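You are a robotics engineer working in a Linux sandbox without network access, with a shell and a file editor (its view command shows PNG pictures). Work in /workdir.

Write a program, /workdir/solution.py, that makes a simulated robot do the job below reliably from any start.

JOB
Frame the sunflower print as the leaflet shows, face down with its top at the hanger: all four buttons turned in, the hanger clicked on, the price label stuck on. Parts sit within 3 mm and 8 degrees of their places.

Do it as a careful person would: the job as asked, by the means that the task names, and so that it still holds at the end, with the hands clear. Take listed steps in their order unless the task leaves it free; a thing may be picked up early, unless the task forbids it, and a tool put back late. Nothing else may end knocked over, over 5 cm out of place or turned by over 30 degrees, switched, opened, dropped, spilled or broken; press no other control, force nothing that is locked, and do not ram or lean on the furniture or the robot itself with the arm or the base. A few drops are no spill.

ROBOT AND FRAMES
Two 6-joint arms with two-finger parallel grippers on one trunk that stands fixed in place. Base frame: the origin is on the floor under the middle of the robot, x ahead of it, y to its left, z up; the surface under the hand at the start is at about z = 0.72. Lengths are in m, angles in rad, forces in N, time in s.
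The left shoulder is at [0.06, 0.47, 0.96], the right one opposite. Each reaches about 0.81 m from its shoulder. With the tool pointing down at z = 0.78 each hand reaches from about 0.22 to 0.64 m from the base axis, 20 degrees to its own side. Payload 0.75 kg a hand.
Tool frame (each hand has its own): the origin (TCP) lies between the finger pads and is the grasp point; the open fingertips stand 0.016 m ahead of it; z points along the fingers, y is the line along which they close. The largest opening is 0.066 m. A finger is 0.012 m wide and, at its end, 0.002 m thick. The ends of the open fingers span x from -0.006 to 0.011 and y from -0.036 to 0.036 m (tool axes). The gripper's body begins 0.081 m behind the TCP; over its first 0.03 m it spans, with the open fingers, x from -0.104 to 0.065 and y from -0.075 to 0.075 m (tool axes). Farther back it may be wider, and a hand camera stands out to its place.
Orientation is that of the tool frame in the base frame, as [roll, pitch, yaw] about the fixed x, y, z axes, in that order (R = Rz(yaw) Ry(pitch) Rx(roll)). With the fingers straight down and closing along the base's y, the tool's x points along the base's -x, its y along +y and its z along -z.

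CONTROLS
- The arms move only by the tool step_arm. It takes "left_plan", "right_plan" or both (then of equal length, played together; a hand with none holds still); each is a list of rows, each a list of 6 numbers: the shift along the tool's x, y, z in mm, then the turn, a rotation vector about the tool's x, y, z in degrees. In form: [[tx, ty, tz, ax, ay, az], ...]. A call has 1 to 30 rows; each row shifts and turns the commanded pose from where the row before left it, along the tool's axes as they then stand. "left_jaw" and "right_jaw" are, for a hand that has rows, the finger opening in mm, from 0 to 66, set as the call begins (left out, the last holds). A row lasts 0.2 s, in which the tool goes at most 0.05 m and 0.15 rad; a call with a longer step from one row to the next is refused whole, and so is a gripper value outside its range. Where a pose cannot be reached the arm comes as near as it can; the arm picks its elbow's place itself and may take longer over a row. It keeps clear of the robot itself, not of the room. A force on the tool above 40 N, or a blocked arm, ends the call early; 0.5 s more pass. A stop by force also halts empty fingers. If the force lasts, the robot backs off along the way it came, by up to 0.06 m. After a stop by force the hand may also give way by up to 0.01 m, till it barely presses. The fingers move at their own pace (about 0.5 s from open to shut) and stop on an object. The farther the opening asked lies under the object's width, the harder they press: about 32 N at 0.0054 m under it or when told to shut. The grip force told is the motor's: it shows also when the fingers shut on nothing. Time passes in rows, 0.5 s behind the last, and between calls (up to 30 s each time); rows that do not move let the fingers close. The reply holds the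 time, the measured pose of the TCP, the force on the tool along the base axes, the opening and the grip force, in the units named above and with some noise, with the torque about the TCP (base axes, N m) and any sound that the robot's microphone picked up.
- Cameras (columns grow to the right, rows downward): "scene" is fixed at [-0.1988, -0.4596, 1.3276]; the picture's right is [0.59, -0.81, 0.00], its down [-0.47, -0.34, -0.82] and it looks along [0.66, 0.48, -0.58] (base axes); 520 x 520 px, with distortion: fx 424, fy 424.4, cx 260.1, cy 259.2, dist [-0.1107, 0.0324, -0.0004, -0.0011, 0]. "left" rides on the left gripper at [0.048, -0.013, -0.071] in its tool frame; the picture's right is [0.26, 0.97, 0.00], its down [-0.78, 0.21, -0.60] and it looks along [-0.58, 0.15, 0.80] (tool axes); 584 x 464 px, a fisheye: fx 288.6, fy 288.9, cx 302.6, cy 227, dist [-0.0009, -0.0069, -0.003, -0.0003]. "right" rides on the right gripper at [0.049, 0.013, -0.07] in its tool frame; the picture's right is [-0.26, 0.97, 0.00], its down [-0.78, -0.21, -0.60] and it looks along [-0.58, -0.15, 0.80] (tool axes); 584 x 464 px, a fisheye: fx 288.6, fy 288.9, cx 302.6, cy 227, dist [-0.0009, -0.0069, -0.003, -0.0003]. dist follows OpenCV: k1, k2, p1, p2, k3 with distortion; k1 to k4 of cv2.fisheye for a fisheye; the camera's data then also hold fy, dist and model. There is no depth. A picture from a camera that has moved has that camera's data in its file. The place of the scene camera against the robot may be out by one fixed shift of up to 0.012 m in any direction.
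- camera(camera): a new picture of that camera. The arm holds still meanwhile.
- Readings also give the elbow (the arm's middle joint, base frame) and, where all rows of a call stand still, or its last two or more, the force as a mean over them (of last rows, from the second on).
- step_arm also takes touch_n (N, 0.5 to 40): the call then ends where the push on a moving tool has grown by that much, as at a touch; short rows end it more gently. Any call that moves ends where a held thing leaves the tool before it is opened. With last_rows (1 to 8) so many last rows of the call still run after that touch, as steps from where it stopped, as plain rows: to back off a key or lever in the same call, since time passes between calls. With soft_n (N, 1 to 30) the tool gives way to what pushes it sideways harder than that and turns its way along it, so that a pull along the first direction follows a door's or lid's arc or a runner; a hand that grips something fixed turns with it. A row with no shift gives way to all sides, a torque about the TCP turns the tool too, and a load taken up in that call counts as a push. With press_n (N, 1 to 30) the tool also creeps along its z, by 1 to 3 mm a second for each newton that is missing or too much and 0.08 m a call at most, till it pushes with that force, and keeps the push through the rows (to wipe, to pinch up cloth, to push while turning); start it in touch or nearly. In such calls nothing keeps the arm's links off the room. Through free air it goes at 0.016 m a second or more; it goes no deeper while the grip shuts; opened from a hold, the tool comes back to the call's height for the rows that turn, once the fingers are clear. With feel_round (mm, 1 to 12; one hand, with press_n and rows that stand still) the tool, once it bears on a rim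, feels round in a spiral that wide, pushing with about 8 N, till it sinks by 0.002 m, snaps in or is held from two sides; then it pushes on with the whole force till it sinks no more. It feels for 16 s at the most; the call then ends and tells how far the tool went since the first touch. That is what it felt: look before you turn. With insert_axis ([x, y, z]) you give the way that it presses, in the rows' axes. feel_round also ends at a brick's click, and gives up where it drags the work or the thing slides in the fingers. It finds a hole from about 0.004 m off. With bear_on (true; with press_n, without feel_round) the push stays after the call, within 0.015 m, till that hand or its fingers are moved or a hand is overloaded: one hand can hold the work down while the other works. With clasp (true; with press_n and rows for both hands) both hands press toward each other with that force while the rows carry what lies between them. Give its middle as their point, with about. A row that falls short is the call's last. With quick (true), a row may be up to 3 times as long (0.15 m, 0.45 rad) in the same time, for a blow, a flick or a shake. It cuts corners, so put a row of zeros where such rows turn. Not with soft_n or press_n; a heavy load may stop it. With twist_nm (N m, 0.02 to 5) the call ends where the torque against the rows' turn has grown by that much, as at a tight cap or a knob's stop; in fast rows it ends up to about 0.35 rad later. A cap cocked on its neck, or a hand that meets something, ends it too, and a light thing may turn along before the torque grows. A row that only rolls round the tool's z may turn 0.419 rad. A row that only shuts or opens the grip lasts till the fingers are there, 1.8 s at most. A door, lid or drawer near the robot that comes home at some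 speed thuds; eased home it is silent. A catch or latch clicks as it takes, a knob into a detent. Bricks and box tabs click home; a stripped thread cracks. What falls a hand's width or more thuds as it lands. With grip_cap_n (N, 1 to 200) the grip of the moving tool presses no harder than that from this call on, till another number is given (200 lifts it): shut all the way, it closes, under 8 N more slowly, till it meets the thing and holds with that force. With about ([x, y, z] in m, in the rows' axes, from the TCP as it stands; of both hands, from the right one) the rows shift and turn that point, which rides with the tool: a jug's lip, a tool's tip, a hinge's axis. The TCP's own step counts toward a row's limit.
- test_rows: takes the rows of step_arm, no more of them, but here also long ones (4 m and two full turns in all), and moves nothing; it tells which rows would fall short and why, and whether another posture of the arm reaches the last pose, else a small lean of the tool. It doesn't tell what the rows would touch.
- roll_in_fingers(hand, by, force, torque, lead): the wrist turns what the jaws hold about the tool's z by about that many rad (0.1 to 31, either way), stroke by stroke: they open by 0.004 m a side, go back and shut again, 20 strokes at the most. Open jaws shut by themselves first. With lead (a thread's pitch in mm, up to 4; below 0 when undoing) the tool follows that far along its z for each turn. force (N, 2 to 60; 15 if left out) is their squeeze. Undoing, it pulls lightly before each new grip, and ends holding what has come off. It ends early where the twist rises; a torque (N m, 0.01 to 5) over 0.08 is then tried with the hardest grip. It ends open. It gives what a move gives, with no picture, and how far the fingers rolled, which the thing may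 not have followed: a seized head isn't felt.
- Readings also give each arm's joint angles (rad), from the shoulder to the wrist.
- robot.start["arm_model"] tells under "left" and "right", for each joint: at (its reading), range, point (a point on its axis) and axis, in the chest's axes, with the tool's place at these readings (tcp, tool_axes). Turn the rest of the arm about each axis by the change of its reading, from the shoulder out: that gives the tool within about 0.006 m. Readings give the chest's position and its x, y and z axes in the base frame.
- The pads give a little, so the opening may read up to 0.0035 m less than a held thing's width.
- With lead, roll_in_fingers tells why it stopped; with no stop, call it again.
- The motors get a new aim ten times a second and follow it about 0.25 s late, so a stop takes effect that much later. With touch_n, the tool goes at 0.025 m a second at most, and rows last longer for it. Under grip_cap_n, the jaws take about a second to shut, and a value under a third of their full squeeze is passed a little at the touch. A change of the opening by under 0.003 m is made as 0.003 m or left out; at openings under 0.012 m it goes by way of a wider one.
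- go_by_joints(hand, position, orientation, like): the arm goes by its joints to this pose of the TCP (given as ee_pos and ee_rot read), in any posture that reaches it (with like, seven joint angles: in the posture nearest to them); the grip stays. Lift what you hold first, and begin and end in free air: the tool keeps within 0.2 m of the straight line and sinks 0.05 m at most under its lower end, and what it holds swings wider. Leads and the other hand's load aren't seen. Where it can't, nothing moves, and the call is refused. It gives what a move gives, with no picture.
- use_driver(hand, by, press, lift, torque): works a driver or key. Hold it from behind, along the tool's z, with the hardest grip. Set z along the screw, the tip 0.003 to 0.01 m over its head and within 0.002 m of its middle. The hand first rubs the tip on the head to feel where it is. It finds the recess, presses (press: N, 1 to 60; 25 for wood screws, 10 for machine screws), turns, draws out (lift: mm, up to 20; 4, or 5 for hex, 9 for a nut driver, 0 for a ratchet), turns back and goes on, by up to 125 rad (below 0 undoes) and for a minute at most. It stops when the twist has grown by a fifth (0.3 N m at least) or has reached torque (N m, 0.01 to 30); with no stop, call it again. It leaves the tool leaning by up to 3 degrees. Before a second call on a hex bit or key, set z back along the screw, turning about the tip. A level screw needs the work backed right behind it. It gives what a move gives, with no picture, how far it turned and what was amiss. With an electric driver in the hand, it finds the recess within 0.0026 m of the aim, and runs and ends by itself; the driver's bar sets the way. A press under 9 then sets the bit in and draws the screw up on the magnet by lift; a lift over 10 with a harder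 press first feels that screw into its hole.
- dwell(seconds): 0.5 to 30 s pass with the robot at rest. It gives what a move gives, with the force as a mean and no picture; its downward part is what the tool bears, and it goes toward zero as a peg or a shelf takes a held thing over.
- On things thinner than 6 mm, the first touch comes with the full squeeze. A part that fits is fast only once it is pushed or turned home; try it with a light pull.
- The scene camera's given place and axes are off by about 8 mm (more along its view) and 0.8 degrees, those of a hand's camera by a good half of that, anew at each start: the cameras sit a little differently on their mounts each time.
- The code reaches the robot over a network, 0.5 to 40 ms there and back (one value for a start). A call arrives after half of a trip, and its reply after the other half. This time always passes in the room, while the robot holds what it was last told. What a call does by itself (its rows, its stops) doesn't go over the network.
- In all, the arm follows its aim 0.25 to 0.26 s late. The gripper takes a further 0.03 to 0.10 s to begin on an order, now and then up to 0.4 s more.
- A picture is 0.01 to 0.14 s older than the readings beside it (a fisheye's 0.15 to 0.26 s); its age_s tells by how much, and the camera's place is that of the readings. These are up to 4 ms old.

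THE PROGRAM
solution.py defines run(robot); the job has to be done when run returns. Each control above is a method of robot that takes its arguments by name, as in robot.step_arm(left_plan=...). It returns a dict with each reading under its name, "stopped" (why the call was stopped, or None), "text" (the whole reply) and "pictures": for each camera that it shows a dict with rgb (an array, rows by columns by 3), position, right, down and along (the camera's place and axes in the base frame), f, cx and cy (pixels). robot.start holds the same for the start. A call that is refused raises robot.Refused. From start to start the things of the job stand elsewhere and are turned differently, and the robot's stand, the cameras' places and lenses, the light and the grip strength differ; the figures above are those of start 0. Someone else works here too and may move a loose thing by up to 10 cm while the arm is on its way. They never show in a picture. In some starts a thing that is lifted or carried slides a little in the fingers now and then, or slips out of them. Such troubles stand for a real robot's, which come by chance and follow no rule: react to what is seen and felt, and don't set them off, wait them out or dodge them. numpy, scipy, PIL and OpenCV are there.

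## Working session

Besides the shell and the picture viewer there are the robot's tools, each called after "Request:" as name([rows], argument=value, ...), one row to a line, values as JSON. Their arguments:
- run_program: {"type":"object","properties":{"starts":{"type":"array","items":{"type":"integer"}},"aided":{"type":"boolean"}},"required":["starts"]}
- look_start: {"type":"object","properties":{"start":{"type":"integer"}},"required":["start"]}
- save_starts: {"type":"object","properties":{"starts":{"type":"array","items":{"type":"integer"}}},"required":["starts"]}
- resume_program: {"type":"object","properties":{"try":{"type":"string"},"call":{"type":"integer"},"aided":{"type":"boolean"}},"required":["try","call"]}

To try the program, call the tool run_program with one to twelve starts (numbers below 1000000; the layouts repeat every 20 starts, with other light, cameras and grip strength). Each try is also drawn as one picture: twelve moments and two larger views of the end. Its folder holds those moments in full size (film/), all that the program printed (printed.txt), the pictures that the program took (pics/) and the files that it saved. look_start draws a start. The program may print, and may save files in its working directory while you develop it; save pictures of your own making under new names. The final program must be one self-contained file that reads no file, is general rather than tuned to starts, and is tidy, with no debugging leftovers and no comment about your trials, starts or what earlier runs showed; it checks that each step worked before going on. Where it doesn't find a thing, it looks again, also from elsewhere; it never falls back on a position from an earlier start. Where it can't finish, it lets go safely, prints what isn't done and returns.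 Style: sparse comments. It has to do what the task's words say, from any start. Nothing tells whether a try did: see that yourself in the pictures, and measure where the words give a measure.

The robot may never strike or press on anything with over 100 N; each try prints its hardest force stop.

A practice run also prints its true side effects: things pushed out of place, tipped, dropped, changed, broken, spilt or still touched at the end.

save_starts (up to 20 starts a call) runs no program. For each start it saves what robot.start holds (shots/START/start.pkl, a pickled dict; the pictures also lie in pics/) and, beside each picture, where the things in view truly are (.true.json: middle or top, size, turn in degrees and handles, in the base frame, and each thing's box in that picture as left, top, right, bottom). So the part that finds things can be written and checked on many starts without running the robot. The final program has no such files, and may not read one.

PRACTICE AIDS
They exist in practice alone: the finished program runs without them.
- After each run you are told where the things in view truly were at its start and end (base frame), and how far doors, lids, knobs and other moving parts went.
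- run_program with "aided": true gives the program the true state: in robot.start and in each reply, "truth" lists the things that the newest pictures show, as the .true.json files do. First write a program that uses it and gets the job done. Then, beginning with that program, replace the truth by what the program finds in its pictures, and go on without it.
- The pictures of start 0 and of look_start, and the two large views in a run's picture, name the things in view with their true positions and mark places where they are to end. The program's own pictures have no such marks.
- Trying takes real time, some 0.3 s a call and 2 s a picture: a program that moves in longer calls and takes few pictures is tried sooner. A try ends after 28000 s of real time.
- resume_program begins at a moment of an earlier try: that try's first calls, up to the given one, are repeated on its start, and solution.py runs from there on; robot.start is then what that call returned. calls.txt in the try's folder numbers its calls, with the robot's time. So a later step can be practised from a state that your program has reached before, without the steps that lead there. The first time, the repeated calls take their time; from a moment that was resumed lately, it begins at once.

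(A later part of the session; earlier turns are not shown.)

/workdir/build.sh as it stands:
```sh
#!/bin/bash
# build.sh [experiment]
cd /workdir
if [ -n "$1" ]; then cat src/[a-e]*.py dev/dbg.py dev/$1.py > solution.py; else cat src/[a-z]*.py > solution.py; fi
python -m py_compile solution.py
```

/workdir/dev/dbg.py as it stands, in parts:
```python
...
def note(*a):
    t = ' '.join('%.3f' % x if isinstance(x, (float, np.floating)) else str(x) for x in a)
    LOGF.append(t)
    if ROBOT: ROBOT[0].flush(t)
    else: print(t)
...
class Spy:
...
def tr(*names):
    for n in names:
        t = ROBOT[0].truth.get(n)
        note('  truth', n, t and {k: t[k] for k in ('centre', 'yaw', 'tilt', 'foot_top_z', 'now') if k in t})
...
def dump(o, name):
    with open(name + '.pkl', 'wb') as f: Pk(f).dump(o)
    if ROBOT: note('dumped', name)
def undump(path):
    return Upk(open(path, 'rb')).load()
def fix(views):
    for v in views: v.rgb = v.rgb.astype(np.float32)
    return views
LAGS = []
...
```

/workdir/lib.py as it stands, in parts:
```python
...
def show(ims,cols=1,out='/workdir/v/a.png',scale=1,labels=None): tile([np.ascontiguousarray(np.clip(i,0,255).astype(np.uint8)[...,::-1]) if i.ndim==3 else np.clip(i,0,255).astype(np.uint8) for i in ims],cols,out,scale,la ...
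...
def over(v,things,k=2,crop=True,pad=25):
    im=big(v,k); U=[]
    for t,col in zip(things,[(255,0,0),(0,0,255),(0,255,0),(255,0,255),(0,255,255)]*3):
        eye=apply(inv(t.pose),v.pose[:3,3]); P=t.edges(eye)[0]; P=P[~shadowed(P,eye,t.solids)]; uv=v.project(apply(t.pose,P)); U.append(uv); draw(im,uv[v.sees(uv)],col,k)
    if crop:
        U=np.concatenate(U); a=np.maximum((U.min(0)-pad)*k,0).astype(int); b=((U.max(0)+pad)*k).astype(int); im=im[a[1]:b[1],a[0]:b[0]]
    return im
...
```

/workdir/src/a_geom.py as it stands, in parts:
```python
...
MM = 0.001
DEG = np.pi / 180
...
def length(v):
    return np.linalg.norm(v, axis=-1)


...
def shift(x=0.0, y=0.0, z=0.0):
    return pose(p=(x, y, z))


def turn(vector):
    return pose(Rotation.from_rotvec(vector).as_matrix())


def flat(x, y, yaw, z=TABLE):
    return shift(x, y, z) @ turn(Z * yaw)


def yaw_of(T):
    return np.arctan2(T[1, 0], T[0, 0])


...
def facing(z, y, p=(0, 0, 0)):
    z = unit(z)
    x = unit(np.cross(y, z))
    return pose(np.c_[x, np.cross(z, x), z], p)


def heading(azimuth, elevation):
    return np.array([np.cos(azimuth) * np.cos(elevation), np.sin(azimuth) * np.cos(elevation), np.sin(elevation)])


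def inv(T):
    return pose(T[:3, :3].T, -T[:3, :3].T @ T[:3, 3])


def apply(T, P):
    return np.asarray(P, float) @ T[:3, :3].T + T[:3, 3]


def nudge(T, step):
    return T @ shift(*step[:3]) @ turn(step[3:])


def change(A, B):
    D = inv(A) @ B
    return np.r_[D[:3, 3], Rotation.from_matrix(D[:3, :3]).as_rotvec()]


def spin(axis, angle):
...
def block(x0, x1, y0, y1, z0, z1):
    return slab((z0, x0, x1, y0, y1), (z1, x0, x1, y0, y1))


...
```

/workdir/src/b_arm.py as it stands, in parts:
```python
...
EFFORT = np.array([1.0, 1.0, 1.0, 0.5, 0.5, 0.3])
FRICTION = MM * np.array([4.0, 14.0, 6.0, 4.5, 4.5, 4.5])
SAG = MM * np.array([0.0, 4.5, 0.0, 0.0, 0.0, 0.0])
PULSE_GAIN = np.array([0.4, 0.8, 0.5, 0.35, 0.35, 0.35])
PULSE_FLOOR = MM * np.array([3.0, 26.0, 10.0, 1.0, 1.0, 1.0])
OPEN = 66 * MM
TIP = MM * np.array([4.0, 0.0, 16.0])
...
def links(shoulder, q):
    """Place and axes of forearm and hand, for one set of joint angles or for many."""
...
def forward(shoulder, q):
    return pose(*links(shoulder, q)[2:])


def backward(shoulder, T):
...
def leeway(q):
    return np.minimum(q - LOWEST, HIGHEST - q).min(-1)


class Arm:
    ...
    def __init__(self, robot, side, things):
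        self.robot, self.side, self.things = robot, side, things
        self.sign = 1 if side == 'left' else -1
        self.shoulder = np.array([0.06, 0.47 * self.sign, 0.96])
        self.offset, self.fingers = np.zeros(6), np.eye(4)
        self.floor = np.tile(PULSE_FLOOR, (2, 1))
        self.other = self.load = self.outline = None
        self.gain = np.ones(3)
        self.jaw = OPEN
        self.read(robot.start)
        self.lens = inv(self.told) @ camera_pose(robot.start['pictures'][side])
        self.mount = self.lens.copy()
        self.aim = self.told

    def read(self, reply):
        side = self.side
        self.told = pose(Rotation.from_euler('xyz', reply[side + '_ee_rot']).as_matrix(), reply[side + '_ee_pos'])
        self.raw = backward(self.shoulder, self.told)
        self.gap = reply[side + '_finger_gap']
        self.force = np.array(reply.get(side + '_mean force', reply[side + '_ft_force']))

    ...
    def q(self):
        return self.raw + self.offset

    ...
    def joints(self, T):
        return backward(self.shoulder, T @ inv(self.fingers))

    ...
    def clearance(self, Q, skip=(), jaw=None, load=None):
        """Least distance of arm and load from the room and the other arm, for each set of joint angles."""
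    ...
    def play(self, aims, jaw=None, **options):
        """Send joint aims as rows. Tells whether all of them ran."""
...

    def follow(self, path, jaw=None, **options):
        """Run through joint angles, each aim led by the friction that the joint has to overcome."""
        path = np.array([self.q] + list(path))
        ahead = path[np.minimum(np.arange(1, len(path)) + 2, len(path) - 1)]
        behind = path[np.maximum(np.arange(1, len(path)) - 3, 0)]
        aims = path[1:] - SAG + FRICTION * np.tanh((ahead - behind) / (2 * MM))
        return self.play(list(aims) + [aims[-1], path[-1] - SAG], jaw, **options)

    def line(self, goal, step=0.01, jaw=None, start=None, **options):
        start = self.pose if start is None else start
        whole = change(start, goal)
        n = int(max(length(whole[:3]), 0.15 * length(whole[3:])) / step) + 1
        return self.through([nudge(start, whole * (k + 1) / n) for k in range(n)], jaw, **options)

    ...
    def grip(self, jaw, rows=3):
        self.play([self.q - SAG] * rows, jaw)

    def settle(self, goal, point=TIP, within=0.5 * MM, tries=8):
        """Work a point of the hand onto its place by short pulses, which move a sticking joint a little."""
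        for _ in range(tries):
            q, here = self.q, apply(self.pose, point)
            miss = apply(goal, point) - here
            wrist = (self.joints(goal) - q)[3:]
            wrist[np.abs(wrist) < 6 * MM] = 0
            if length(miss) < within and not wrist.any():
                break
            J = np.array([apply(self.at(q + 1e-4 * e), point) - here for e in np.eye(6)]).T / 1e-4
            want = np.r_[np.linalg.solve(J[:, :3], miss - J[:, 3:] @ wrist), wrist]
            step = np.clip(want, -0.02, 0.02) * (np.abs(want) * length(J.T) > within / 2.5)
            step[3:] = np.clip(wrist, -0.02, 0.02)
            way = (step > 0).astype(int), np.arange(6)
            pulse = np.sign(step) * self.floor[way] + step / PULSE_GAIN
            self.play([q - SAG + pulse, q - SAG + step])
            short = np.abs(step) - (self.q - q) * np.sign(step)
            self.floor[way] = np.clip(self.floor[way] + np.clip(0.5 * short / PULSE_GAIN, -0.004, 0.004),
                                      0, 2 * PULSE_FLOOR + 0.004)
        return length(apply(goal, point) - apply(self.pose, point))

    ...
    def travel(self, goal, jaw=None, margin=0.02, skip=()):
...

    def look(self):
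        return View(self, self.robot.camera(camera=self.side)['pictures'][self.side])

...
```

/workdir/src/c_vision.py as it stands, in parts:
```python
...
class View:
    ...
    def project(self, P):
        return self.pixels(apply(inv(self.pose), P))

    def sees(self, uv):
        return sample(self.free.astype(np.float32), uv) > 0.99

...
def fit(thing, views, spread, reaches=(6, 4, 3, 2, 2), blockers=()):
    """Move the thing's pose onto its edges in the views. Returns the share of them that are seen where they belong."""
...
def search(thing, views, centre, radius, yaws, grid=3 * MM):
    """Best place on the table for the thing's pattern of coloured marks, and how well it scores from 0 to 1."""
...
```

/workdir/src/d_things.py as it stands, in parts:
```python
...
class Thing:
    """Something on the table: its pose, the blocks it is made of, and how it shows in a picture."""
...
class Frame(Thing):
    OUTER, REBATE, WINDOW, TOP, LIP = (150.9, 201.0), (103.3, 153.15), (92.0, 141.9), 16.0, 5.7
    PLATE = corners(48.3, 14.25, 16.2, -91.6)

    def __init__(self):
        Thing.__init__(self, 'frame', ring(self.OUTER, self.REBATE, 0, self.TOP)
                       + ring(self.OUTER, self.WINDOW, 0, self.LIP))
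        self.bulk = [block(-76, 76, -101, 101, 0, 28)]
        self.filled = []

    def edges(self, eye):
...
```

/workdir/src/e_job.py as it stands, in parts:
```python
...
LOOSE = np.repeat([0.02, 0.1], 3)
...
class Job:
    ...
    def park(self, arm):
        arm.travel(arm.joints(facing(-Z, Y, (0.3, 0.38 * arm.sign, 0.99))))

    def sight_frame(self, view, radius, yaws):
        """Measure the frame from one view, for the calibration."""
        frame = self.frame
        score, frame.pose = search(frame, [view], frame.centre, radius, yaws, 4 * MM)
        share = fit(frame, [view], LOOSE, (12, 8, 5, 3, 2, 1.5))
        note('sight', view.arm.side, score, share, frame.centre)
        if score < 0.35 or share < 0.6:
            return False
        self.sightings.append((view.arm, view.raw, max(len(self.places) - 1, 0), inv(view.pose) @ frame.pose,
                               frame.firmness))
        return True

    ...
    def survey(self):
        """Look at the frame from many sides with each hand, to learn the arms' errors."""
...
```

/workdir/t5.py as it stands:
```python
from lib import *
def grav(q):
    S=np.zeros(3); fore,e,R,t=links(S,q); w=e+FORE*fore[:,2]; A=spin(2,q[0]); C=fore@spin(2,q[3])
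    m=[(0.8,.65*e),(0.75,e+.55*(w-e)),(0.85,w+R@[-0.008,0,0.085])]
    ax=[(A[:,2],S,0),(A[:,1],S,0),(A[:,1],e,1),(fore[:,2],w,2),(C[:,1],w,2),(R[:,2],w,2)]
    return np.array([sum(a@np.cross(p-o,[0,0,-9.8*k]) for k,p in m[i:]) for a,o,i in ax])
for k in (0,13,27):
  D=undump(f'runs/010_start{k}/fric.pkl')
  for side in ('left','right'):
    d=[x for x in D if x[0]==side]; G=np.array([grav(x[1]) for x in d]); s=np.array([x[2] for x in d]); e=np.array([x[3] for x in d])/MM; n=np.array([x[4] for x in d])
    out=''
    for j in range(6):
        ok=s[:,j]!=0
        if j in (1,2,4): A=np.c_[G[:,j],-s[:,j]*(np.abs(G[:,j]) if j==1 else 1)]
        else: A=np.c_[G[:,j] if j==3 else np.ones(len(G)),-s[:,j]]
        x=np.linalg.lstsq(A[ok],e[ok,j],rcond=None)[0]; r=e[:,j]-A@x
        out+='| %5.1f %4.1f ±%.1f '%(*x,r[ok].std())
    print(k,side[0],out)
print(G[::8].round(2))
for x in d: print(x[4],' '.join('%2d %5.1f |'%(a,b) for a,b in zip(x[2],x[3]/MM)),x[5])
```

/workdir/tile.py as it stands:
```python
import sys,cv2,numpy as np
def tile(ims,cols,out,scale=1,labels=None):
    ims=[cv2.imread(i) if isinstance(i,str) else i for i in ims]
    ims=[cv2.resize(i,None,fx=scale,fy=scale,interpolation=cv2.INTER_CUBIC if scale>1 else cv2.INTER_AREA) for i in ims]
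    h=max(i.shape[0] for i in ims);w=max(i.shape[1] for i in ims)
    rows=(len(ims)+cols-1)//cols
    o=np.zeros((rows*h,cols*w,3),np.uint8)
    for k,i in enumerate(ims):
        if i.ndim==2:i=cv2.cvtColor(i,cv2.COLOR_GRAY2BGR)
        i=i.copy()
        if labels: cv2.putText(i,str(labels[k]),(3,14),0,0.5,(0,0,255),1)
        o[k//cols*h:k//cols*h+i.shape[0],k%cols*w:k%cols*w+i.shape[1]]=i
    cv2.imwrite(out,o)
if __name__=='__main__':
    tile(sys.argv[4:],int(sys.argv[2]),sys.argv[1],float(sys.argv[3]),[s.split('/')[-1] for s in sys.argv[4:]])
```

```bash
cd /workdir; python - <<'E'
p='src/b_arm.py'; s=open(p).read()
s=s.replace('''FRICTION = MM * np.array([4.0, 14.0, 6.0, 4.5, 4.5, 4.5])
SAG = MM * np.array([0.0, 4.5, 0.0, 0.0, 0.0, 0.0])
''','')
s=s.replace('''PULSE_FLOOR = MM * np.array([3.0, 26.0, 10.0, 1.0, 1.0, 1.0])
''','''PULSE_FLOOR = np.array([1.2, 1.3, 1.5, 0.4, 0.4, 0.4])
''')
s=s.replace("self.floor = np.tile(PULSE_FLOOR, (2, 1))","self.bias, self.floor = np.zeros(6), np.zeros((2, 6))")
a=s.index("    def follow("); b=s.index("    def line(")
s=s[:a]+'''    def drag(self, q):
        """How far the joints sag past their aims at these angles, and how far friction holds them back."""
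        fore, _, hand, tcp = links(np.zeros(3), q)
        reach, lever = length((tcp - 0.1 * hand[:, 2])[:2]), np.cross(hand[:, 2], -Z)
        sag = [-1.4, 60 * reach - 2, 3, 10 * lever @ fore[:, 2], 6 * lever @ fore @ spin(2, q[3])[:, 1], 0]
        return MM * np.array(sag) + self.bias, MM * np.array([2.5, 7 + 28 * reach, 6.8, 1.8, 3.3, 2.5])

    def follow(self, path, jaw=None, free=True, **options):
        """Run through joint angles, each aim led by the friction that the joint has to overcome."""
        path = np.array([self.q] + list(path))
        ahead = path[np.minimum(np.arange(1, len(path)) + 1, len(path) - 1)]
        behind = path[np.maximum(np.arange(1, len(path)) - 3, 0)]
        lead = np.tanh((ahead - behind) / (3 * MM))
        sag, friction = np.moveaxis([self.drag(q) for q in path[1:]], 1, 0)
        aims = path[1:] - sag + friction * lead
        done = self.play(list(aims) + [aims[-1], path[-1] - sag[-1]], jaw, **options)
        if done and free:
            self.bias += 0.4 * np.clip(self.q - path[-1], -0.012, 0.012) * np.abs(lead[-1])
        return done

'''+s[b:]
s=s.replace("self.play([self.q - SAG] * rows, jaw)","self.play([self.q - self.drag(self.q)[0]] * rows, jaw)")
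a=s.index("            way = (step > 0)"); b=s.index("        return length(apply(goal, point)")
s=s[:a]+'''            way, (sag, friction) = ((step > 0).astype(int), np.arange(6)), self.drag(q)
            pulse = np.sign(step) * np.maximum(PULSE_FLOOR * friction + self.floor[way], 0) + step / PULSE_GAIN
            self.play([q - sag + pulse, q - sag + step])
            short = np.abs(step) - (self.q - q) * np.sign(step)
            self.floor[way] = np.clip(self.floor[way] + np.clip(0.5 * short / PULSE_GAIN, -0.004, 0.004), -0.012, 0.012)
'''+s[b:]
s=s.replace('''    def look(self):''','''    def ease(self, poses, skip=(), jaw=None, load=None, margin=0.008):
        """How comfortably the arm passes through these poses; below zero if it cannot."""
        Q = np.array([self.joints(T) for T in poses])
        spare = leeway(Q).min()
        if spare < 0 or np.abs(np.diff(Q, axis=0)).max(initial=0) > 1.5:
            return -1.0
        room = self.clearance(Q, skip, jaw, load).min() - margin
        return min(spare, 0.5) + 15 * min(room, 0.02) if room > 0 else room

    def look(self):''')
open(p,'w').write(s)
p='src/e_job.py'; s=open(p).read()
a=s.index("        score, frame.pose = search("); b=s.index("        self.sightings.append(")
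s=s[:a]+'''        score, guess = search(frame, [view], frame.centre, radius, yaws, 4 * MM)
        fits = []
        for half in (0, np.pi)[:1 + (np.ptp(yaws) > np.pi)]:
            frame.pose = guess @ turn(Z * half)
            fits.append((fit(frame, [view], LOOSE, (12, 8, 5, 3, 2, 1.5)), frame.pose, frame.firmness))
        share, frame.pose, frame.firmness = max(fits, key=lambda option: option[0])
        note('sight', view.arm.side, score, [round(f[0], 2) for f in fits], frame.centre)
        if score < 0.5 or share < 0.65 or not view.sees(view.project(apply(frame.pose, frame.PLATE))).any():
            return False
'''+s[b:]
s+='''
    def move_frame(self, goal):
        """Take the frame by a side rail and slide it to the goal."""
        frame, options = self.frame, []
        for arm, x, y, lean, half in itertools.product(self.arms, (-63.5, 63.5), (-48, 48), (0, -20, 20), (1, -1)):
            hold = facing(heading(np.pi / 2, (lean - 90) * DEG), X * half, MM * np.array([x, y, 7.5])) @ shift(*-TIP)
            poses = [shift(z=h) @ T @ hold for T, h in ((frame.pose, 0.06), (frame.pose, 0), (goal, 0), (goal, 0.06))]
            options.append((arm.ease(poses, [frame], 0.045, margin=0.004) - abs(lean) / 200, arm, poses))
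        ease, arm, (above, hold, there, away) = max(options, key=lambda option: option[0])
        note('move frame', arm.side, ease)
        arm.travel(arm.joints(above), 0.045)
        arm.line(shift(z=0.022) @ hold)
        note(arm.settle(shift(z=0.022) @ hold, within=MM) / MM)
        arm.line(hold, 0.006)
        note(arm.settle(hold, within=MM) / MM)
        arm.grip(0.015)
        note(arm.gap)
        arm.line(shift(z=2 * MM) @ there, free=False)
        note(change(arm.pose, there) / MM)
        arm.grip(0.045)
        arm.line(away)
        frame.pose = goal
'''
open(p,'w').write(s)
p='src/d_things.py'; s=open(p).read()
s=s.replace("    PLATE = corners","    least = 300\n    PLATE = corners")
open(p,'w').write(s)
E
cat > dev/s3.py <<'E'
NAMES={'glass':'glass pane','mat':'window mat','print':'sunflower print','backing':'backing board'}
def truth_things(job, T):
    for n,t in NAMES.items():
        if t in T: job.things.append(Thing(n,[block(-51,51,-2,2,0,160),block(-62,62,-34,34,0,22)],flat(*T[t]['centre'][:2],T[t]['yaw']*DEG)))
    t=T['label feeder']; job.things.append(Thing('feeder',[block(-60,60,-85,59,0,76)],flat(*t['centre'][:2],t['yaw']*DEG)))
    job.unseen.bulk=job.unseen.bulk[1:]
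def run(robot):
    robot = Spy(robot); job = Job(robot)
    try:
        views = job.survey()
        note(job.frame.centre, yaw_of(job.frame.pose) / DEG); tr('picture frame')
        dump((job, views, robot.truth), 'survey')
        truth_things(job, robot.truth)
        arm=job.left; rng=np.random.default_rng(0); T=facing((1,0,-.55),Z,(.38,0,.85)); arm.travel(arm.joints(T))
        for k in range(6):
            G=shift(*rng.normal(size=3)*.004)@T; c=robot.calls; e=arm.settle(G,(0,0,.14)); note('settle',e/MM,robot.calls-c,change(arm.pose,G)[3:]/MM)
        job.park(arm)
        job.move_frame(flat(0.42,0,-90*DEG))
        job.left.look(); tr('picture frame')
    finally:
        dump(LAGS, 'lags')
E
./build.sh s3
```

```text
(no output)
```

Request:
run_program(starts=[6,14,15,9], aided=true)

```text
start 6: the program ran to its end; ended at 193 s after 108 calls; force stops 0; side effects: none; picture: runs/011_start6/film.png
truly, at the start (base frame, m): picture frame middle [0.445, -0.083, 0.728], turned -29.0 degrees; glass pane middle [0.371, 0.345, 0.802], turned -79.0 degrees; window mat middle [0.439, -0.308, 0.802], turned -93.0 degrees; sunflower print middle [0.579, 0.309, 0.802], turned -83.0 degrees; backing board middle [0.527, -0.297, 0.802], turned -91.0 degrees; price label middle [0.255, -0.284, 0.795], turned -92.0 degrees; picture hanger middle [0.394, 0.122, 0.725], turned -97.0 degrees; label feeder middle [0.3, -0.286, 0.757], turned -92.0 degrees; sheet holder middle [0.437, -0.308, 0.731], turned -93.0 degrees; top turn button middle [0.449, -0.183, 0.741], turned to 0.0 degrees (shut 0.0, open 90.0); left turn button middle [0.393, -0.051, 0.741], turned to 0.0 degrees (shut 0.0, open 90.0); sheet holder middle [0.527, -0.297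, 0.731], turned -91.0 degrees; bottom turn button middle [0.469, 0.002, 0.741], turned to 0.0 degrees (shut 0.0, open 90.0); right turn button middle [0.497, -0.114, 0.741], turned to 0.0 degrees (shut 0.0, open 90.0); hanger block middle [0.29, 0.29, 0.729], turned -90.0 degrees; sheet holder middle [0.372, 0.345, 0.731], turned -79.0 degrees
truly, at the end (base frame, m): picture frame middle [0.417, 0.0, 0.728], turned -90.0 degrees; glass pane middle [0.371, 0.345, 0.802], turned -79.0 degrees; window mat middle [0.439, -0.308, 0.802], turned -93.0 degrees; sunflower print middle [0.579, 0.309, 0.802], turned -83.0 degrees; backing board middle [0.527, -0.297, 0.802], turned -91.0 degrees; price label middle [0.255, -0.284, 0.795], turned -92.0 degrees; picture hanger middle [0.394, 0.122, 0.725], turned -97.0 degrees; right turn button middle [0.415, -0.061, 0.741], turned to 0.0 degrees (shut 0.0, open 90.0); top turn button middle [0.331, -0.052, 0.741], turned to 0.0 degrees (shut 0.0, open 90.0); left turn button middle [0.419, 0.061, 0.741], turned to 0.0 degrees (shut 0.0, open 90.0); bottom turn button middle [0.502, 0.02, 0.741], turned to 0.0 degrees (shut 0.0, open 90.0); label feeder middle [0.3, -0.286, 0.757], turned -92.0 degrees; sheet holder middle [0.437, -0.308, 0.731], turned -93.0 degrees; sheet holder middle [0.372, 0.345, 0.731], turned -79.0 degrees; hanger block middle [0.29, 0.29, 0.729], turned -90.0 degrees; sheet holder middle [0.527, -0.297, 0.731], turned -91.0 degrees
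truly, parts that move: top turn button turns from 0 (shut) to 90 (open) degrees: 0 at the start, 0 to 0 on the way, 0 at the end; left turn button turns from 0 (shut) to 90 (open) degrees: 0 at the start, 0 to 0 on the way, 0 at the end; bottom turn button turns from 0 (shut) to 90 (open) degrees: 0 at the start, 0 to 0 on the way, 0 at the end; right turn button turns from 0 (shut) to 90 (open) degrees: 0 at the start, 0 to 0 on the way, 0 at the end

start 14: the program ran to its end; ended at 169 s after 82 calls; force stops 0; side effects: none; picture: runs/011_start14/film.png
truly, at the start (base frame, m): picture frame middle [0.465, 0.079, 0.728], turned -122.0 degrees; glass pane middle [0.513, 0.316, 0.802], turned -81.0 degrees; window mat middle [0.535, -0.262, 0.802], turned -93.0 degrees; sunflower print middle [0.685, 0.36, 0.802], turned -79.0 degrees; backing board middle [0.715, -0.259, 0.802], turned -103.0 degrees; price label middle [0.349, -0.265, 0.795], turned -121.0 degrees; picture hanger middle [0.334, 0.241, 0.725], turned 89.0 degrees; top turn button middle [0.365, 0.08, 0.741], turned to 0.0 degrees (shut 0.0, open 90.0); right turn button middle [0.431, 0.029, 0.741], turned to 0.0 degrees (shut 0.0, open 90.0); left turn button middle [0.499, 0.13, 0.741], turned to 0.0 degrees (shut 0.0, open 90.0); bottom turn button middle [0.548, 0.051, 0.741], turned to 0.0 degrees (shut 0.0, open 90.0); hanger block middle [0.39, 0.34, 0.729], turned -90.0 degrees; sheet holder middle [0.515, 0.316, 0.731], turned -81.0 degrees
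truly, at the end (base frame, m): picture frame middle [0.415, 0.003, 0.728], turned -90.0 degrees; glass pane middle [0.513, 0.316, 0.802], turned -81.0 degrees; window mat middle [0.535, -0.262, 0.802], turned -93.0 degrees; sunflower print middle [0.685, 0.36, 0.802], turned -79.0 degrees; backing board middle [0.715, -0.259, 0.802], turned -103.0 degrees; price label middle [0.349, -0.265, 0.795], turned -121.0 degrees; picture hanger middle [0.334, 0.241, 0.725], turned 89.0 degrees; left turn button middle [0.417, 0.063, 0.741], turned to 0.0 degrees (shut 0.0, open 90.0); top turn button middle [0.329, -0.05, 0.741], turned to 0.0 degrees (shut 0.0, open 90.0); right turn button middle [0.413, -0.058, 0.741], turned to 0.0 degrees (shut 0.0, open 90.0); bottom turn button middle [0.5, 0.023, 0.741], turned to 0.0 degrees (shut 0.0, open 90.0); label feeder middle [0.388, -0.288, 0.757], turned -121.0 degrees; hanger block middle [0.39, 0.34, 0.729], turned -90.0 degrees; sheet holder middle [0.515, 0.316, 0.731], turned -81.0 degrees; framing leaflet middle [0.744, 0.054, 0.853], turned -86.0 degrees; sheet holder middle [0.533, -0.262, 0.731], turned -93.0 degrees
truly, parts that move: top turn button turns from 0 (shut) to 90 (open) degrees: 0 at the start, 0 to 0 on the way, 0 at the end; right turn button turns from 0 (shut) to 90 (open) degrees: 0 at the start, 0 to 0 on the way, 0 at the end; left turn button turns from 0 (shut) to 90 (open) degrees: 0 at the start, 0 to 0 on the way, 0 at the end; bottom turn button turns from 0 (shut) to 90 (open) degrees: 0 at the start, 0 to 0 on the way, 0 at the end

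start 15: the program ran to its end; ended at 176 s after 94 calls; force stops 0; side effects: none; picture: runs/011_start15/film.png
truly, at the start (base frame, m): picture frame middle [0.494, 0.07, 0.728], turned -51.0 degrees; glass pane middle [0.469, 0.365, 0.802], turned -91.0 degrees; window mat middle [0.546, -0.289, 0.802], turned -70.0 degrees; sunflower print middle [0.574, 0.339, 0.802], turned -86.0 degrees; backing board middle [0.68, -0.171, 0.802], turned -59.0 degrees; price label middle [0.326, -0.27, 0.795], turned -111.0 degrees; picture hanger middle [0.322, 0.352, 0.725], turned 114.0 degrees; label feeder middle [0.368, -0.286, 0.757], turned -111.0 degrees; top turn button middle [0.46, -0.024, 0.741], turned to 0.0 degrees (shut 0.0, open 90.0); left turn button middle [0.458, 0.119, 0.741], turned to 0.0 degrees (shut 0.0, open 90.0); hanger block middle [0.39, 0.34, 0.729], turned -90.0 degrees; sheet holder middle [0.544, -0.29, 0.731], turned -70.0 degrees; bottom turn button middle [0.549, 0.14, 0.741], turned to 0.0 degrees (shut 0.0, open 90.0); right turn button middle [0.531, 0.022, 0.741], turned to 0.0 degrees (shut 0.0, open 90.0); sheet holder middle [0.47, 0.365, 0.731], turned -91.0 degrees; sheet holder middle [0.576, 0.339, 0.731], turned -86.0 degrees
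truly, at the end (base frame, m): picture frame middle [0.423, -0.001, 0.728], turned -90.0 degrees; glass pane middle [0.469, 0.365, 0.802], turned -91.0 degrees; window mat middle [0.546, -0.289, 0.802], turned -70.0 degrees; sunflower print middle [0.574, 0.339, 0.802], turned -86.0 degrees; backing board middle [0.68, -0.171, 0.802], turned -59.0 degrees; price label middle [0.326, -0.27, 0.795], turned -111.0 degrees; picture hanger middle [0.322, 0.352, 0.725], turned 114.0 degrees; left turn button middle [0.425, 0.06, 0.741], turned to 0.0 degrees (shut 0.0, open 90.0); top turn button middle [0.337, -0.053, 0.741], turned to 0.0 degrees (shut 0.0, open 90.0); right turn button middle [0.421, -0.062, 0.741], turned to 0.0 degrees (shut 0.0, open 90.0); bottom turn button middle [0.508, 0.019, 0.741], turned to 0.0 degrees (shut 0.0, open 90.0); label feeder middle [0.368, -0.286, 0.757], turned -111.0 degrees; hanger block middle [0.39, 0.34, 0.729], turned -90.0 degrees; sheet holder middle [0.47, 0.365, 0.731], turned -91.0 degrees; sheet holder middle [0.576, 0.339, 0.731], turned -86.0 degrees; sheet holder middle [0.544, -0.29, 0.731], turned -70.0 degrees
truly, parts that move: top turn button turns from 0 (shut) to 90 (open) degrees: 0 at the start, 0 to 0 on the way, 0 at the end; left turn button turns from 0 (shut) to 90 (open) degrees: 0 at the start, 0 to 0 on the way, 0 at the end; bottom turn button turns from 0 (shut) to 90 (open) degrees: 0 at the start, 0 to 0 on the way, 0 at the end; right turn button turns from 0 (shut) to 90 (open) degrees: 0 at the start, 0 to 0 on the way, 0 at the end

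start 9: the program ran to its end; ended at 184 s after 99 calls; force stops 0; side effects: none; picture: runs/011_start9/film.png
truly, at the start (base frame, m): picture frame middle [0.379, -0.011, 0.728], turned -56.0 degrees; glass pane middle [0.441, 0.328, 0.802], turned -109.0 degrees; window mat middle [0.584, -0.29, 0.802], turned -83.0 degrees; sunflower print middle [0.581, 0.412, 0.802], turned -66.0 degrees; backing board middle [0.632, -0.136, 0.802], turned -102.0 degrees; price label middle [0.307, -0.269, 0.795], turned -114.0 degrees; picture hanger middle [0.283, 0.252, 0.725], turned -67.0 degrees; label feeder middle [0.349, -0.288, 0.757], turned -114.0 degrees; top turn button middle [0.337, -0.102, 0.741], turned to 0.0 degrees (shut 0.0, open 90.0); right turn button middle [0.411, -0.062, 0.741], turned to 0.0 degrees (shut 0.0, open 90.0); left turn button middle [0.347, 0.041, 0.741], turned to 0.0 degrees (shut 0.0, open 90.0); bottom turn button middle [0.439, 0.053, 0.741], turned to 0.0 degrees (shut 0.0, open 90.0); sheet holder middle [0.583, -0.29, 0.731], turned -83.0 degrees; sheet holder middle [0.632, -0.136, 0.731], turned -102.0 degrees; hanger block middle [0.34, 0.34, 0.729], turned -90.0 degrees; sheet holder middle [0.443, 0.327, 0.731], turned -109.0 degrees
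truly, at the end (base frame, m): picture frame middle [0.413, 0.003, 0.728], turned -88.0 degrees; glass pane middle [0.441, 0.328, 0.802], turned -109.0 degrees; window mat middle [0.584, -0.29, 0.802], turned -83.0 degrees; sunflower print middle [0.581, 0.412, 0.802], turned -66.0 degrees; backing board middle [0.632, -0.136, 0.802], turned -102.0 degrees; price label middle [0.307, -0.269, 0.795], turned -114.0 degrees; picture hanger middle [0.283, 0.252, 0.725], turned -67.0 degrees; right turn button middle [0.413, -0.058, 0.741], turned to 0.0 degrees (shut 0.0, open 90.0); top turn button middle [0.329, -0.052, 0.741], turned to 0.0 degrees (shut 0.0, open 90.0); left turn button middle [0.414, 0.063, 0.741], turned to 0.0 degrees (shut 0.0, open 90.0); bottom turn button middle [0.498, 0.025, 0.741], turned to 0.0 degrees (shut 0.0, open 90.0); label feeder middle [0.349, -0.288, 0.757], turned -114.0 degrees; hanger block middle [0.34, 0.34, 0.729], turned -90.0 degrees; sheet holder middle [0.632, -0.136, 0.731], turned -102.0 degrees; sheet holder middle [0.443, 0.327, 0.731], turned -109.0 degrees; sheet holder middle [0.583, -0.29, 0.731], turned -83.0 degrees
truly, parts that move: top turn button turns from 0 (shut) to 90 (open) degrees: 0 at the start, 0 to 0 on the way, 0 at the end; right turn button turns from 0 (shut) to 90 (open) degrees: 0 at the start, 0 to 0 on the way, 0 at the end; left turn button turns from 0 (shut) to 90 (open) degrees: 0 at the start, 0 to 0 on the way, 0 at the end; bottom turn button turns from 0 (shut) to 90 (open) degrees: 0 at the start, 0 to 0 on the way, 0 at the end
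```

```bash
cd /workdir; for k in 6 14 15 9; do grep -v "calibrated\|sight\|dumped\|truth" runs/011_start$k/notes.txt | cut -c1-110; grep sight runs/011_start$k/notes.txt | awk '{printf "%s %s %s;", $5,$6,$7}'; echo; grep calibrated runs/011_start$k/notes.txt | tail -1; done
```

```text
[14 35s] fingers 1.000 [ 0.267  -1.3659 -4.8972  0.1517  1.104   2.6786]
[33 89s] fingers 1.000 [ 0.8606  2.7769  2.0384 -0.6298 -1.6299  3.161 ]
[40 107s] [ 0.4486 -0.0819  0.72  ] -28.512
[49 122s] settle 0.997 8 [-1.1799 -2.6816  5.179 ]
[55 127s] settle 0.494 6 [-3.2326 -0.8416 -0.1893]
[62 134s] settle 0.289 7 [ 0.7833 -2.2124  0.8576]
[68 139s] settle 0.406 6 [-3.0526  1.474   2.6241]
[76 147s] settle 1.660 8 [-4.2898  0.1358 -9.5558]
[84 154s] settle 0.680 8 [0.2461 1.3436 2.8458]
[85 161s] move frame right 0.294
[94 175s] 0.756
[103 184s] 2.415
[104 185s] 0.024
[105 190s] [-1.5302  0.3541  0.9205 -2.4664 -4.1708  1.6956]
0.837 [np.float64(0.93), np.float64(0.8)];0.811 [np.float64(0.82)] [;0.832 [np.float64(0.94)] [;0.874 [np.float64(0.94)] [;0.856 [np.float64(0.9)] [;0.853 [np.float64(0.85), np.float64(0.78)];0.875 [np.float64(0.85)] [;0.883 [np.float64(1.0)] [;0.881 [np.float64(0.93)] [;0.869 [np.float64(0.92)] [;
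[33 89s] calibrated [1.  1.2 1.2 1.7 1.8 1.1 1.3 0.8 1.7 1.2 0.6 1.3]
[14 38s] fingers 1.000 [ 2.3147 -2.9605 10.2531  1.5819  1.2607  1.6112]
[32 88s] fingers 1.000 [-2.1962  0.5306 11.4146  2.2291 -0.2778 -0.6341]
[40 110s] [0.4694 0.077  0.72  ] -122.257
[43 118s] settle 0.386 2 [-2.843  -0.283   1.7484]
[48 123s] settle 0.370 5 [ 2.018  -3.2634  0.8293]
[56 131s] settle 1.184 8 [0.9584 3.3501 9.6403]
[59 133s] settle 0.497 3 [-0.0745 -1.4444  4.3624]
[67 141s] settle 1.192 8 [3.3909 2.701  0.5555]
[72 145s] settle 0.326 5 [-1.9818 -2.1354  7.1321]
[73 152s] move frame left 0.344
[76 159s] 0.509
[77 161s] 0.572
[78 162s] 0.024
[79 166s] [-0.7124 -0.5979  0.593   6.8096 -5.5205 -1.179 ]
0.893 [np.float64(0.86), np.float64(0.7)];0.834 [np.float64(0.88)] [0.4686;0.856 [np.float64(0.9)] [0.4705;0.888 [np.float64(0.82)] [0.47;0.872 [np.float64(0.98)] [0.4698;0.890 [np.float64(0.9), np.float64(0.84)];0.851 [np.float64(0.94)] [0.4662;0.845 [np.float64(0.9)] [0.469;0.895 [np.float64(0.86)] [0.4689;0.877 [np.float64(0.89)] [0.4695;
[32 88s] calibrated [1.4 1.3 1.  1.4 0.8 0.7 1.9 2.4 2.  1.  1.4 1.2]
[13 31s] fingers 1.000 [-9.7089  2.1058 -4.5304  1.1273  1.4312 -5.5448]
[31 83s] fingers 1.000 [ 2.4471 -1.3053  5.4803 -0.5915 -1.2197 -4.007 ]
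[39 104s] [0.4914 0.0732 0.72  ] -50.779
[48 118s] settle 1.508 8 [ 5.1575 -1.4915 -1.4331]
[56 125s] settle 0.730 8 [-2.1509  1.6681 -1.3123]
[64 133s] settle 1.151 8 [ 2.4684  0.4318 -0.2536]
[68 137s] settle 0.497 4 [ 0.2328  3.825  -8.034 ]
[76 144s] settle 0.675 8 [0.459  2.0664 4.5972]
[80 148s] settle 0.497 4 [0.0362 0.2665 1.9535]
[81 154s] move frame left 0.336
[88 166s] 0.852
[89 168s] 0.788
[90 169s] 0.023
[91 172s] [-0.0543 -1.3649 -0.0976  4.1912 -3.7959  5.0483]
0.845 [np.float64(0.81), np.float64(0.74)];0.848 [np.float64(0.86)] [0.4834;0.817 [np.float64(0.89)] [0.4851;0.850 [np.float64(0.86)] [0.4858;0.855 [np.float64(0.88)] [0.4894;0.879 [np.float64(0.93), np.float64(0.86)];0.918 [np.float64(0.86)] [0.4981;0.862 [np.float64(0.9)] [0.4927;0.877 [np.float64(0.84)] [0.4918;0.857 [np.float64(0.93)] [0.4904;
[31 83s] calibrated [2.6 1.5 2.3 1.9 1.1 2.4 2.4 1.5 2.8 1.6 1.  0.8]
[17 43s] fingers 1.000 [ 1.7771  1.9635  1.816  -1.6725  1.0205  4.2864]
[35 92s] fingers 0.994 [-0.0157  8.982   7.4402 -0.1848 -0.8352 -1.0685]
[42 111s] [ 0.3843 -0.0123  0.72  ] -56.788
[51 125s] settle 2.870 8 [-7.737  -3.519   0.3446]
[59 132s] settle 2.715 8 [ 0.6394 -2.037   4.2552]
[67 140s] settle 1.039 8 [-0.9351 -2.3493 -4.237 ]
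[72 145s] settle 0.466 5 [ 4.8241 -0.8804 -1.425 ]
[80 152s] settle 0.718 8 [-0.3838  1.1521  3.4614]
[88 160s] settle 1.719 8 [ 0.528  -2.2371  2.5026]
[89 166s] move frame right 0.347
[93 175s] 0.821
[94 177s] 0.890
[95 178s] 0.023
[96 180s] [ 0.1191  0.3367  0.9469 -4.0982 -1.6073  4.1754]
0.931 [np.float64(0.88), np.float64(0.81)];0.853 [np.float64(0.82), np.float64(0.86)];0.831 [np.float64(0.87)] [;0.856 [np.float64(0.86)] [0.3899;0.847 [np.float64(0.86)] [0.3967;0.840 [np.float64(0.95)] [;0.878 [np.float64(0.93), np.float64(0.85)];0.843 [np.float64(0.84)] [;0.831 [np.float64(0.9)] [;0.872 [np.float64(0.82)] [;0.882 [np.float64(1.0)] [;
[35 92s] calibrated [3.2 5.  2.2 2.7 3.  1.2 1.1 0.6 1.5 0.8 1.6 1.4]
```

```bash
cd /workdir; cat > t7.py <<'E'
exec(open('t5.py').read().split('for k in')[0])
from scipy.optimize import least_squares
for run in ['011_start6','011_start9','011_start14','011_start15','009_start0']:
    job,views,T=undump(f'runs/{run}/survey.pkl'); t=T['picture frame']; F0=flat(*t['centre'][:2],t['yaw']*DEG)
    slack = np.diag(np.repeat([0.4 * MM, 1.5 * MM], 3) ** 2)
    S=[(arm,raw,seen,np.linalg.cholesky(np.linalg.inv(slack+np.linalg.inv(f))).T,grav(raw)) for arm,raw,k,seen,f in job.sightings]
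    for name,sg,sl in [('plain',1e-9,1e-9),('grav',1,1e-9),('len',1e-9,1)]:
        pr=np.r_[np.tile(np.r_[[.02]*6,[.005]*6],2),.1,.1,.3,np.array([0.001,.002,.004,.02,.02,.02])*sg,np.array([.002]*6)*sl]
        def res(u):
            x=u*pr; out=[]; F=F0@flat(*x[24:27],z=0)
            for arm,raw,seen,root,g in S:
                k=12*(arm.side=='right'); C=forward(arm.shoulder+x[33+k//4:36+k//4],raw+x[k:k+6]+g*x[27:33])@nudge(arm.lens,x[k+6:k+12]); out+=list(root@change(seen,inv(C)@F))
            for arm in job.arms:
                k=12*(arm.side=='right'); out+=list(change(np.eye(4), nudge(arm.lens,x[k+6:k+12]) @ inv(arm.outline)) / np.repeat([1 * MM, 6 * MM], 3))
            return np.r_[out,u]
        r=least_squares(res,np.zeros(len(pr))); x=r.x*pr
        print(run,name,'%.0f'%(2*r.cost),(x[24:27]/MM).round(1),(x[27:]/MM).round(1)[np.abs(x[27:])>1e-7],length(r.fun[:72].reshape(-1,6)).round(1))
E
python t7.py
```

```text
011_start6 plain 37 [2.6 2.7 8.4] [] [1.  1.2 1.2 1.7 1.8 1.1 1.3 0.8 1.6 1.2 0.6 1.3]
011_start6 grav 35 [2.3 2.4 8.1] [ 0.3  0.  -1.6  3.7 -0.8] [0.8 1.  1.1 1.5 1.5 1.2 1.3 1.1 1.4 1.2 0.4 1.3]
011_start6 len 36 [2.9 2.4 7.5] [ 0.4 -0.2  1.  -0.4  0.2 -0.3] [1.  1.2 1.1 1.5 1.8 1.2 1.2 0.8 1.7 1.2 0.6 1.2]
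011_start9 plain 107 [  4.2   3.7 -14.2] [] [3.2 4.4 2.4 3.  3.2 1.2 1.1 0.6 1.5 0.9 1.7 1.4]
011_start9 grav 93 [  6.3   6.  -13.2] [ -0.5  -2.4 -10.5  -5.7  -1.6] [3.2 3.7 1.7 2.9 2.9 1.1 0.9 0.7 1.4 1.  1.5 0.9]
011_start9 len 98 [  5.2   5.3 -13.4] [-0.4 -1.6  2.2  0.4  1.6  0.4] [3.1 4.1 2.  2.9 3.1 0.7 0.7 0.6 1.  0.8 1.8 1.4]
011_start14 plain 50 [-0.7  4.8 -4.6] [] [1.4 1.3 1.  1.4 0.8 0.7 1.9 2.3 1.9 1.  1.4 1.2]
011_start14 grav 48 [ 0.2  3.6 -4.5] [ 0.4  1.3  3.4  0.5 -1.2] [1.4 1.5 1.  1.3 0.9 0.5 1.7 2.2 1.7 1.  1.2 1.2]
011_start14 len 46 [ 0.2  3.9 -5.3] [-0.2  1.4  0.8  0.2 -1.4 -1.6] [1.4 0.9 0.9 1.2 0.8 0.7 1.6 2.3 1.5 0.7 1.  1.3]
011_start15 plain 83 [-4.2 -0.   4.3] [] [2.5 1.6 2.3 1.9 1.2 2.4 2.4 1.6 2.7 1.7 1.  0.9]
011_start15 grav 81 [-4.   0.3  4.4] [-0.2 -2.1  0.4  0.2 12.9] [2.6 1.8 2.3 2.1 1.4 2.  2.2 1.2 2.3 1.6 1.  0.9]
011_start15 len 82 [-3.6 -0.1  3.4] [ 0.5 -0.6 -0.2 -0.5  0.6 -0.9] [2.5 1.6 2.3 1.9 1.2 2.4 2.3 1.5 2.6 1.8 1.  0.9]
009_start0 plain 38 [ 0.  -1.3 12.2] [] [2.2 2.  1.6 1.5 1.5 1.4 0.9 1.1 1.4 0.8 0.8 1. ]
009_start0 grav 36 [ 0.1 -1.7 12.1] [ 0.4 -1.6 -0.6  3.3 -3. ] [2.  1.6 1.5 1.3 1.4 1.3 0.8 1.2 1.4 0.9 0.8 0.9]
009_start0 len 37 [ 0.3 -2.4 11.6] [ 0.3  1.1  0.3 -0.3 -1.1  0. ] [2.1 1.8 1.5 1.6 1.6 1.4 0.6 0.9 1.1 0.7 0.7 1. ]
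```

```bash
cd /workdir; cat > t8.py <<'E'
from lib import *
ims=[]
for run in ['011_start9','011_start15']:
    job,views,T=undump(f'runs/{run}/survey.pkl'); fix(views); fr=job.frame; F=job.places[0]
    for v in views:
        fr.pose=F; sh=fit(fr,[v],LOOSE,(5,3,2,1.5))
        if sh<.6: continue
        q=v.raw+v.arm.offset; Tc=F@inv(fr.pose)@v.pose; dq=backward(v.arm.shoulder,Tc@inv(v.arm.mount))-q
        print(v.arm.side[0],'%.2f'%sh,(change(F,fr.pose)/MM).round(1),(np.sqrt(np.diag(np.linalg.inv(fr.firmness)))/MM).round(1),'dq',(dq/MM).round(1),v.raw.round(1))
        if run=='011_start9' and len(ims)<6: ims.append(over(v,[fr],2))
show(ims,3)
E
python t8.py
```

```text
l 0.88 [-0.2 -0.3 -0.1 -4.3 -7.7 -3.1] [0.2 0.2 0.5 6.8 6.2 2.4] dq [ -6.4   7.9 -17.3  13.2  14.4 -17. ] [-0.8  0.2  1.7 -0.2  0.9 -1.1]
l 0.86 [ 1.1 -0.5  0.1  0.4 -5.9 -1.2] [0.3 0.2 0.5 3.6 3.5 1.9] dq [ -0.3  -0.3  -5.5  20.9   4.2 -22.9] [-0.6  0.1  2.1 -1.1  0.5 -2.3]
l 0.87 [ 1.5  1.2 -0.2  1.5 -7.3  2. ] [0.1 0.1 0.4 6.8 6.7 2.2] dq [ -1.7   9.2 -18.1   0.5  15.7  -4.6] [-0.7  0.6  0.9 -0.4  1.6 -0.7]
l 0.86 [-0.  -0.7  0.1 -4.8 -0.6 -2.2] [0.2 0.2 0.4 2.8 3.8 1.6] dq [-2.7  4.9 -5.3  4.3  4.7 -4.2] [-1.3  0.5  1.3  0.4  1.4 -0.9]
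l 0.86 [-1.1  0.3  0.2 -1.3  2.2 -1.3] [0.1 0.1 0.4 6.8 6.  2.4] dq [-1.8  2.  -1.8  2.  -0.9 -3.6] [-1.2  0.6  1.   0.3  1.5  1. ]
l 0.95 [-1.2 -0.2 -0.4  0.8  1.3  0.2] [0.2 0.1 0.3 4.7 2.8 2.2] dq [ 0.9  2.4 -2.8 -2.7  0.6  2.8] [-0.7  0.   2.1 -0.8  0.6 -1.1]
l 0.94 [  3.5  -4.4  -5.3   6.2 -22.1   5.6] [1.3 0.8 1.6 8.  6.6 5.1] dq [ 15.7  24.2 -64.1   4.1  64.   16.1] [-0.6 -0.   1.9 -0.1  1.4 -0.5]
r 0.93 [ 0.2 -0.1  0.1 -0.3  4.2  1.8] [0.1 0.2 0.3 3.3 5.6 1.4] dq [ 6.   1.  -2.2 -8.9  0.3 11.6] [0.9 0.1 1.8 0.2 0.9 1.2]
r 0.86 [ 0.1 -0.  -0.  -1.5  2.1  2.4] [0.2 0.2 0.5 3.5 3.6 2.1] dq [ 5.3 -3.   3.2 -0.9 -7.4  4.3] [ 0.6 -0.1  2.3  1.1  0.5  2.3]
r 0.90 [ 0.1  0.1  0.1 -2.  -1.1  0.3] [0.1 0.1 0.2 4.6 4.2 1.5] dq [-0.1 -5.   9.5  0.5 -6.8  0.1] [ 0.9  0.7  0.9  0.   1.5 -0.7]
r 0.82 [-0.2 -0.3 -0.2  2.8  1.5 -0.2] [0.2 0.3 0.5 3.  4.1 1.8] dq [-1.5  4.5 -9.1  1.2  5.9 -5.1] [ 1.4  0.5  1.3 -0.5  1.5  0.5]
r 1.00 [ 0.1  0.1  0.  -2.1  2.5 -0.2] [0.1 0.1 0.2 3.2 5.1 1.2] dq [ 2.6 -1.8  3.9 -3.2 -2.4  3. ] [ 1.   0.7  1.  -0.1  1.5  0. ]
r 0.90 [ 1.5  1.4  0.8  7.9 -1.6 -0.5] [0.8 0.5 1.5 7.2 9.4 3.7] dq [ 1.7  7.3 -9.7  1.9 10.1  1.3] [ 0.6 -0.   1.9  0.1  1.3  0.6]
l 0.84 [ 0.6 -0.2  0.7 -4.6 -2.6 -0.3] [0.2 0.2 0.5 4.2 5.  2. ] dq [-4.5  1.5 -0.4  7.6 -0.3 -7.7] [-0.8  0.2  1.7 -0.2  0.9 -1.1]
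l 0.85 [-0.4  0.1 -0.4 -1.1  0.4  0.4] [0.2 0.2 0.4 2.8 3.8 1.6] dq [-1.3 -0.8 -0.6  1.  -0.4 -1.3] [-0.3  0.4  1.6 -0.8  1.  -2.5]
l 0.89 [-0.4 -0.4  0.4 -2.7  7.1 -3. ] [0.2 0.1 0.4 6.5 5.9 2.2] dq [  0.7 -11.3  22.3  -2.9 -17.5   6.9] [-0.4  0.5  1.3 -0.5  1.3 -1.4]
l 0.86 [-0.3  0.5 -0.2 -2.4 -1.2 -0.5] [0.2 0.2 0.4 3.1 3.7 1.7] dq [-3.2  3.9 -6.   2.2  5.1 -2.6] [-1.   0.4  1.5  0.4  1.1 -0.7]
l 0.88 [ 0.4 -0.  -0.2 -3.1 -1.7 -1.4] [0.2 0.2 0.4 7.4 6.5 2.9] dq [-2.7  2.6 -4.5  3.3  4.9 -2.8] [-0.9  0.6  1.   0.3  1.4  1.1]
l 0.60 [  3.1  -0.5  -2.1  11.1 -23.9   3.3] [ 1.9  0.4  2.5 16.2 16.6  6. ] dq [ 10.5  23.1 -54.9  -1.6  58.8  10.6] [-0.6 -0.   1.9 -0.1  1.3 -0.5]
r 0.93 [ 0.  -0.7 -0.5 -1.3  2.5  2.4] [0.1 0.2 0.3 2.9 5.4 1.4] dq [ 3.   0.7 -2.4 -5.2  0.1  6.6] [0.8 0.5 1.2 0.2 1.1 1.2]
r 0.86 [ 0.1  0.9 -0.   1.5  4.6 -1.2] [0.2 0.2 0.4 3.1 3.5 1.8] dq [  3.6  -2.4  -0.7 -13.1  -0.5  11.9] [0.6 0.3 1.8 1.  0.6 2.6]
r 0.90 [-0.2  0.2 -0.3 -0.9 -2.3 -2.3] [0.1 0.1 0.4 6.3 5.8 2. ] dq [-2.8 -1.5  3.   4.1 -0.4 -5.7] [0.7 0.7 0.8 0.5 1.3 2.3]
r 0.84 [-0.2  0.3  1.   2.6 -0.9  1.4] [0.2 0.2 0.4 2.7 3.9 1.6] dq [-1.4  4.4 -6.8  2.2  4.1 -1.3] [ 1.1  0.8  0.7 -0.2  1.5  1.2]
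r 0.93 [ 0.1 -0.5 -0.2 -1.9 -4.5  0.3] [0.1 0.1 0.4 4.9 7.1 1.5] dq [-3.  -4.3  7.3  3.9 -7.  -1.1] [ 1.   0.6  1.  -0.2  1.1 -2.5]
r 0.87 [0.1 4.  1.5 5.5 3.9 0. ] [0.5 1.1 0.7 2.3 3.4 2.8] dq [ 6.9 -7.7  3.5  4.4 12.2 -4.5] [ 0.8 -0.1  2.3 -0.8  0.9 -0. ]
r 0.87 [ -4.3  11.1  -1.1 -10.1  19.2  12.2] [ 2.1  3.7  1.9 13.7  6.7 12.3] dq [ -0.6 -67.9  69.  -25.7 -19.2  23.8] [ 0.2 -0.   2.   0.1  0.7 -1.2]
r 0.92 [-0.4  5.3 -2.1  1.6  7.8  4. ] [ 1.5  2.   3.  17.7 11.   9.1] dq [ 12.6 -21.2  10.9  -7.6  10.2  19.1] [ 0.6 -0.   1.9  0.1  1.4  0.6]
```

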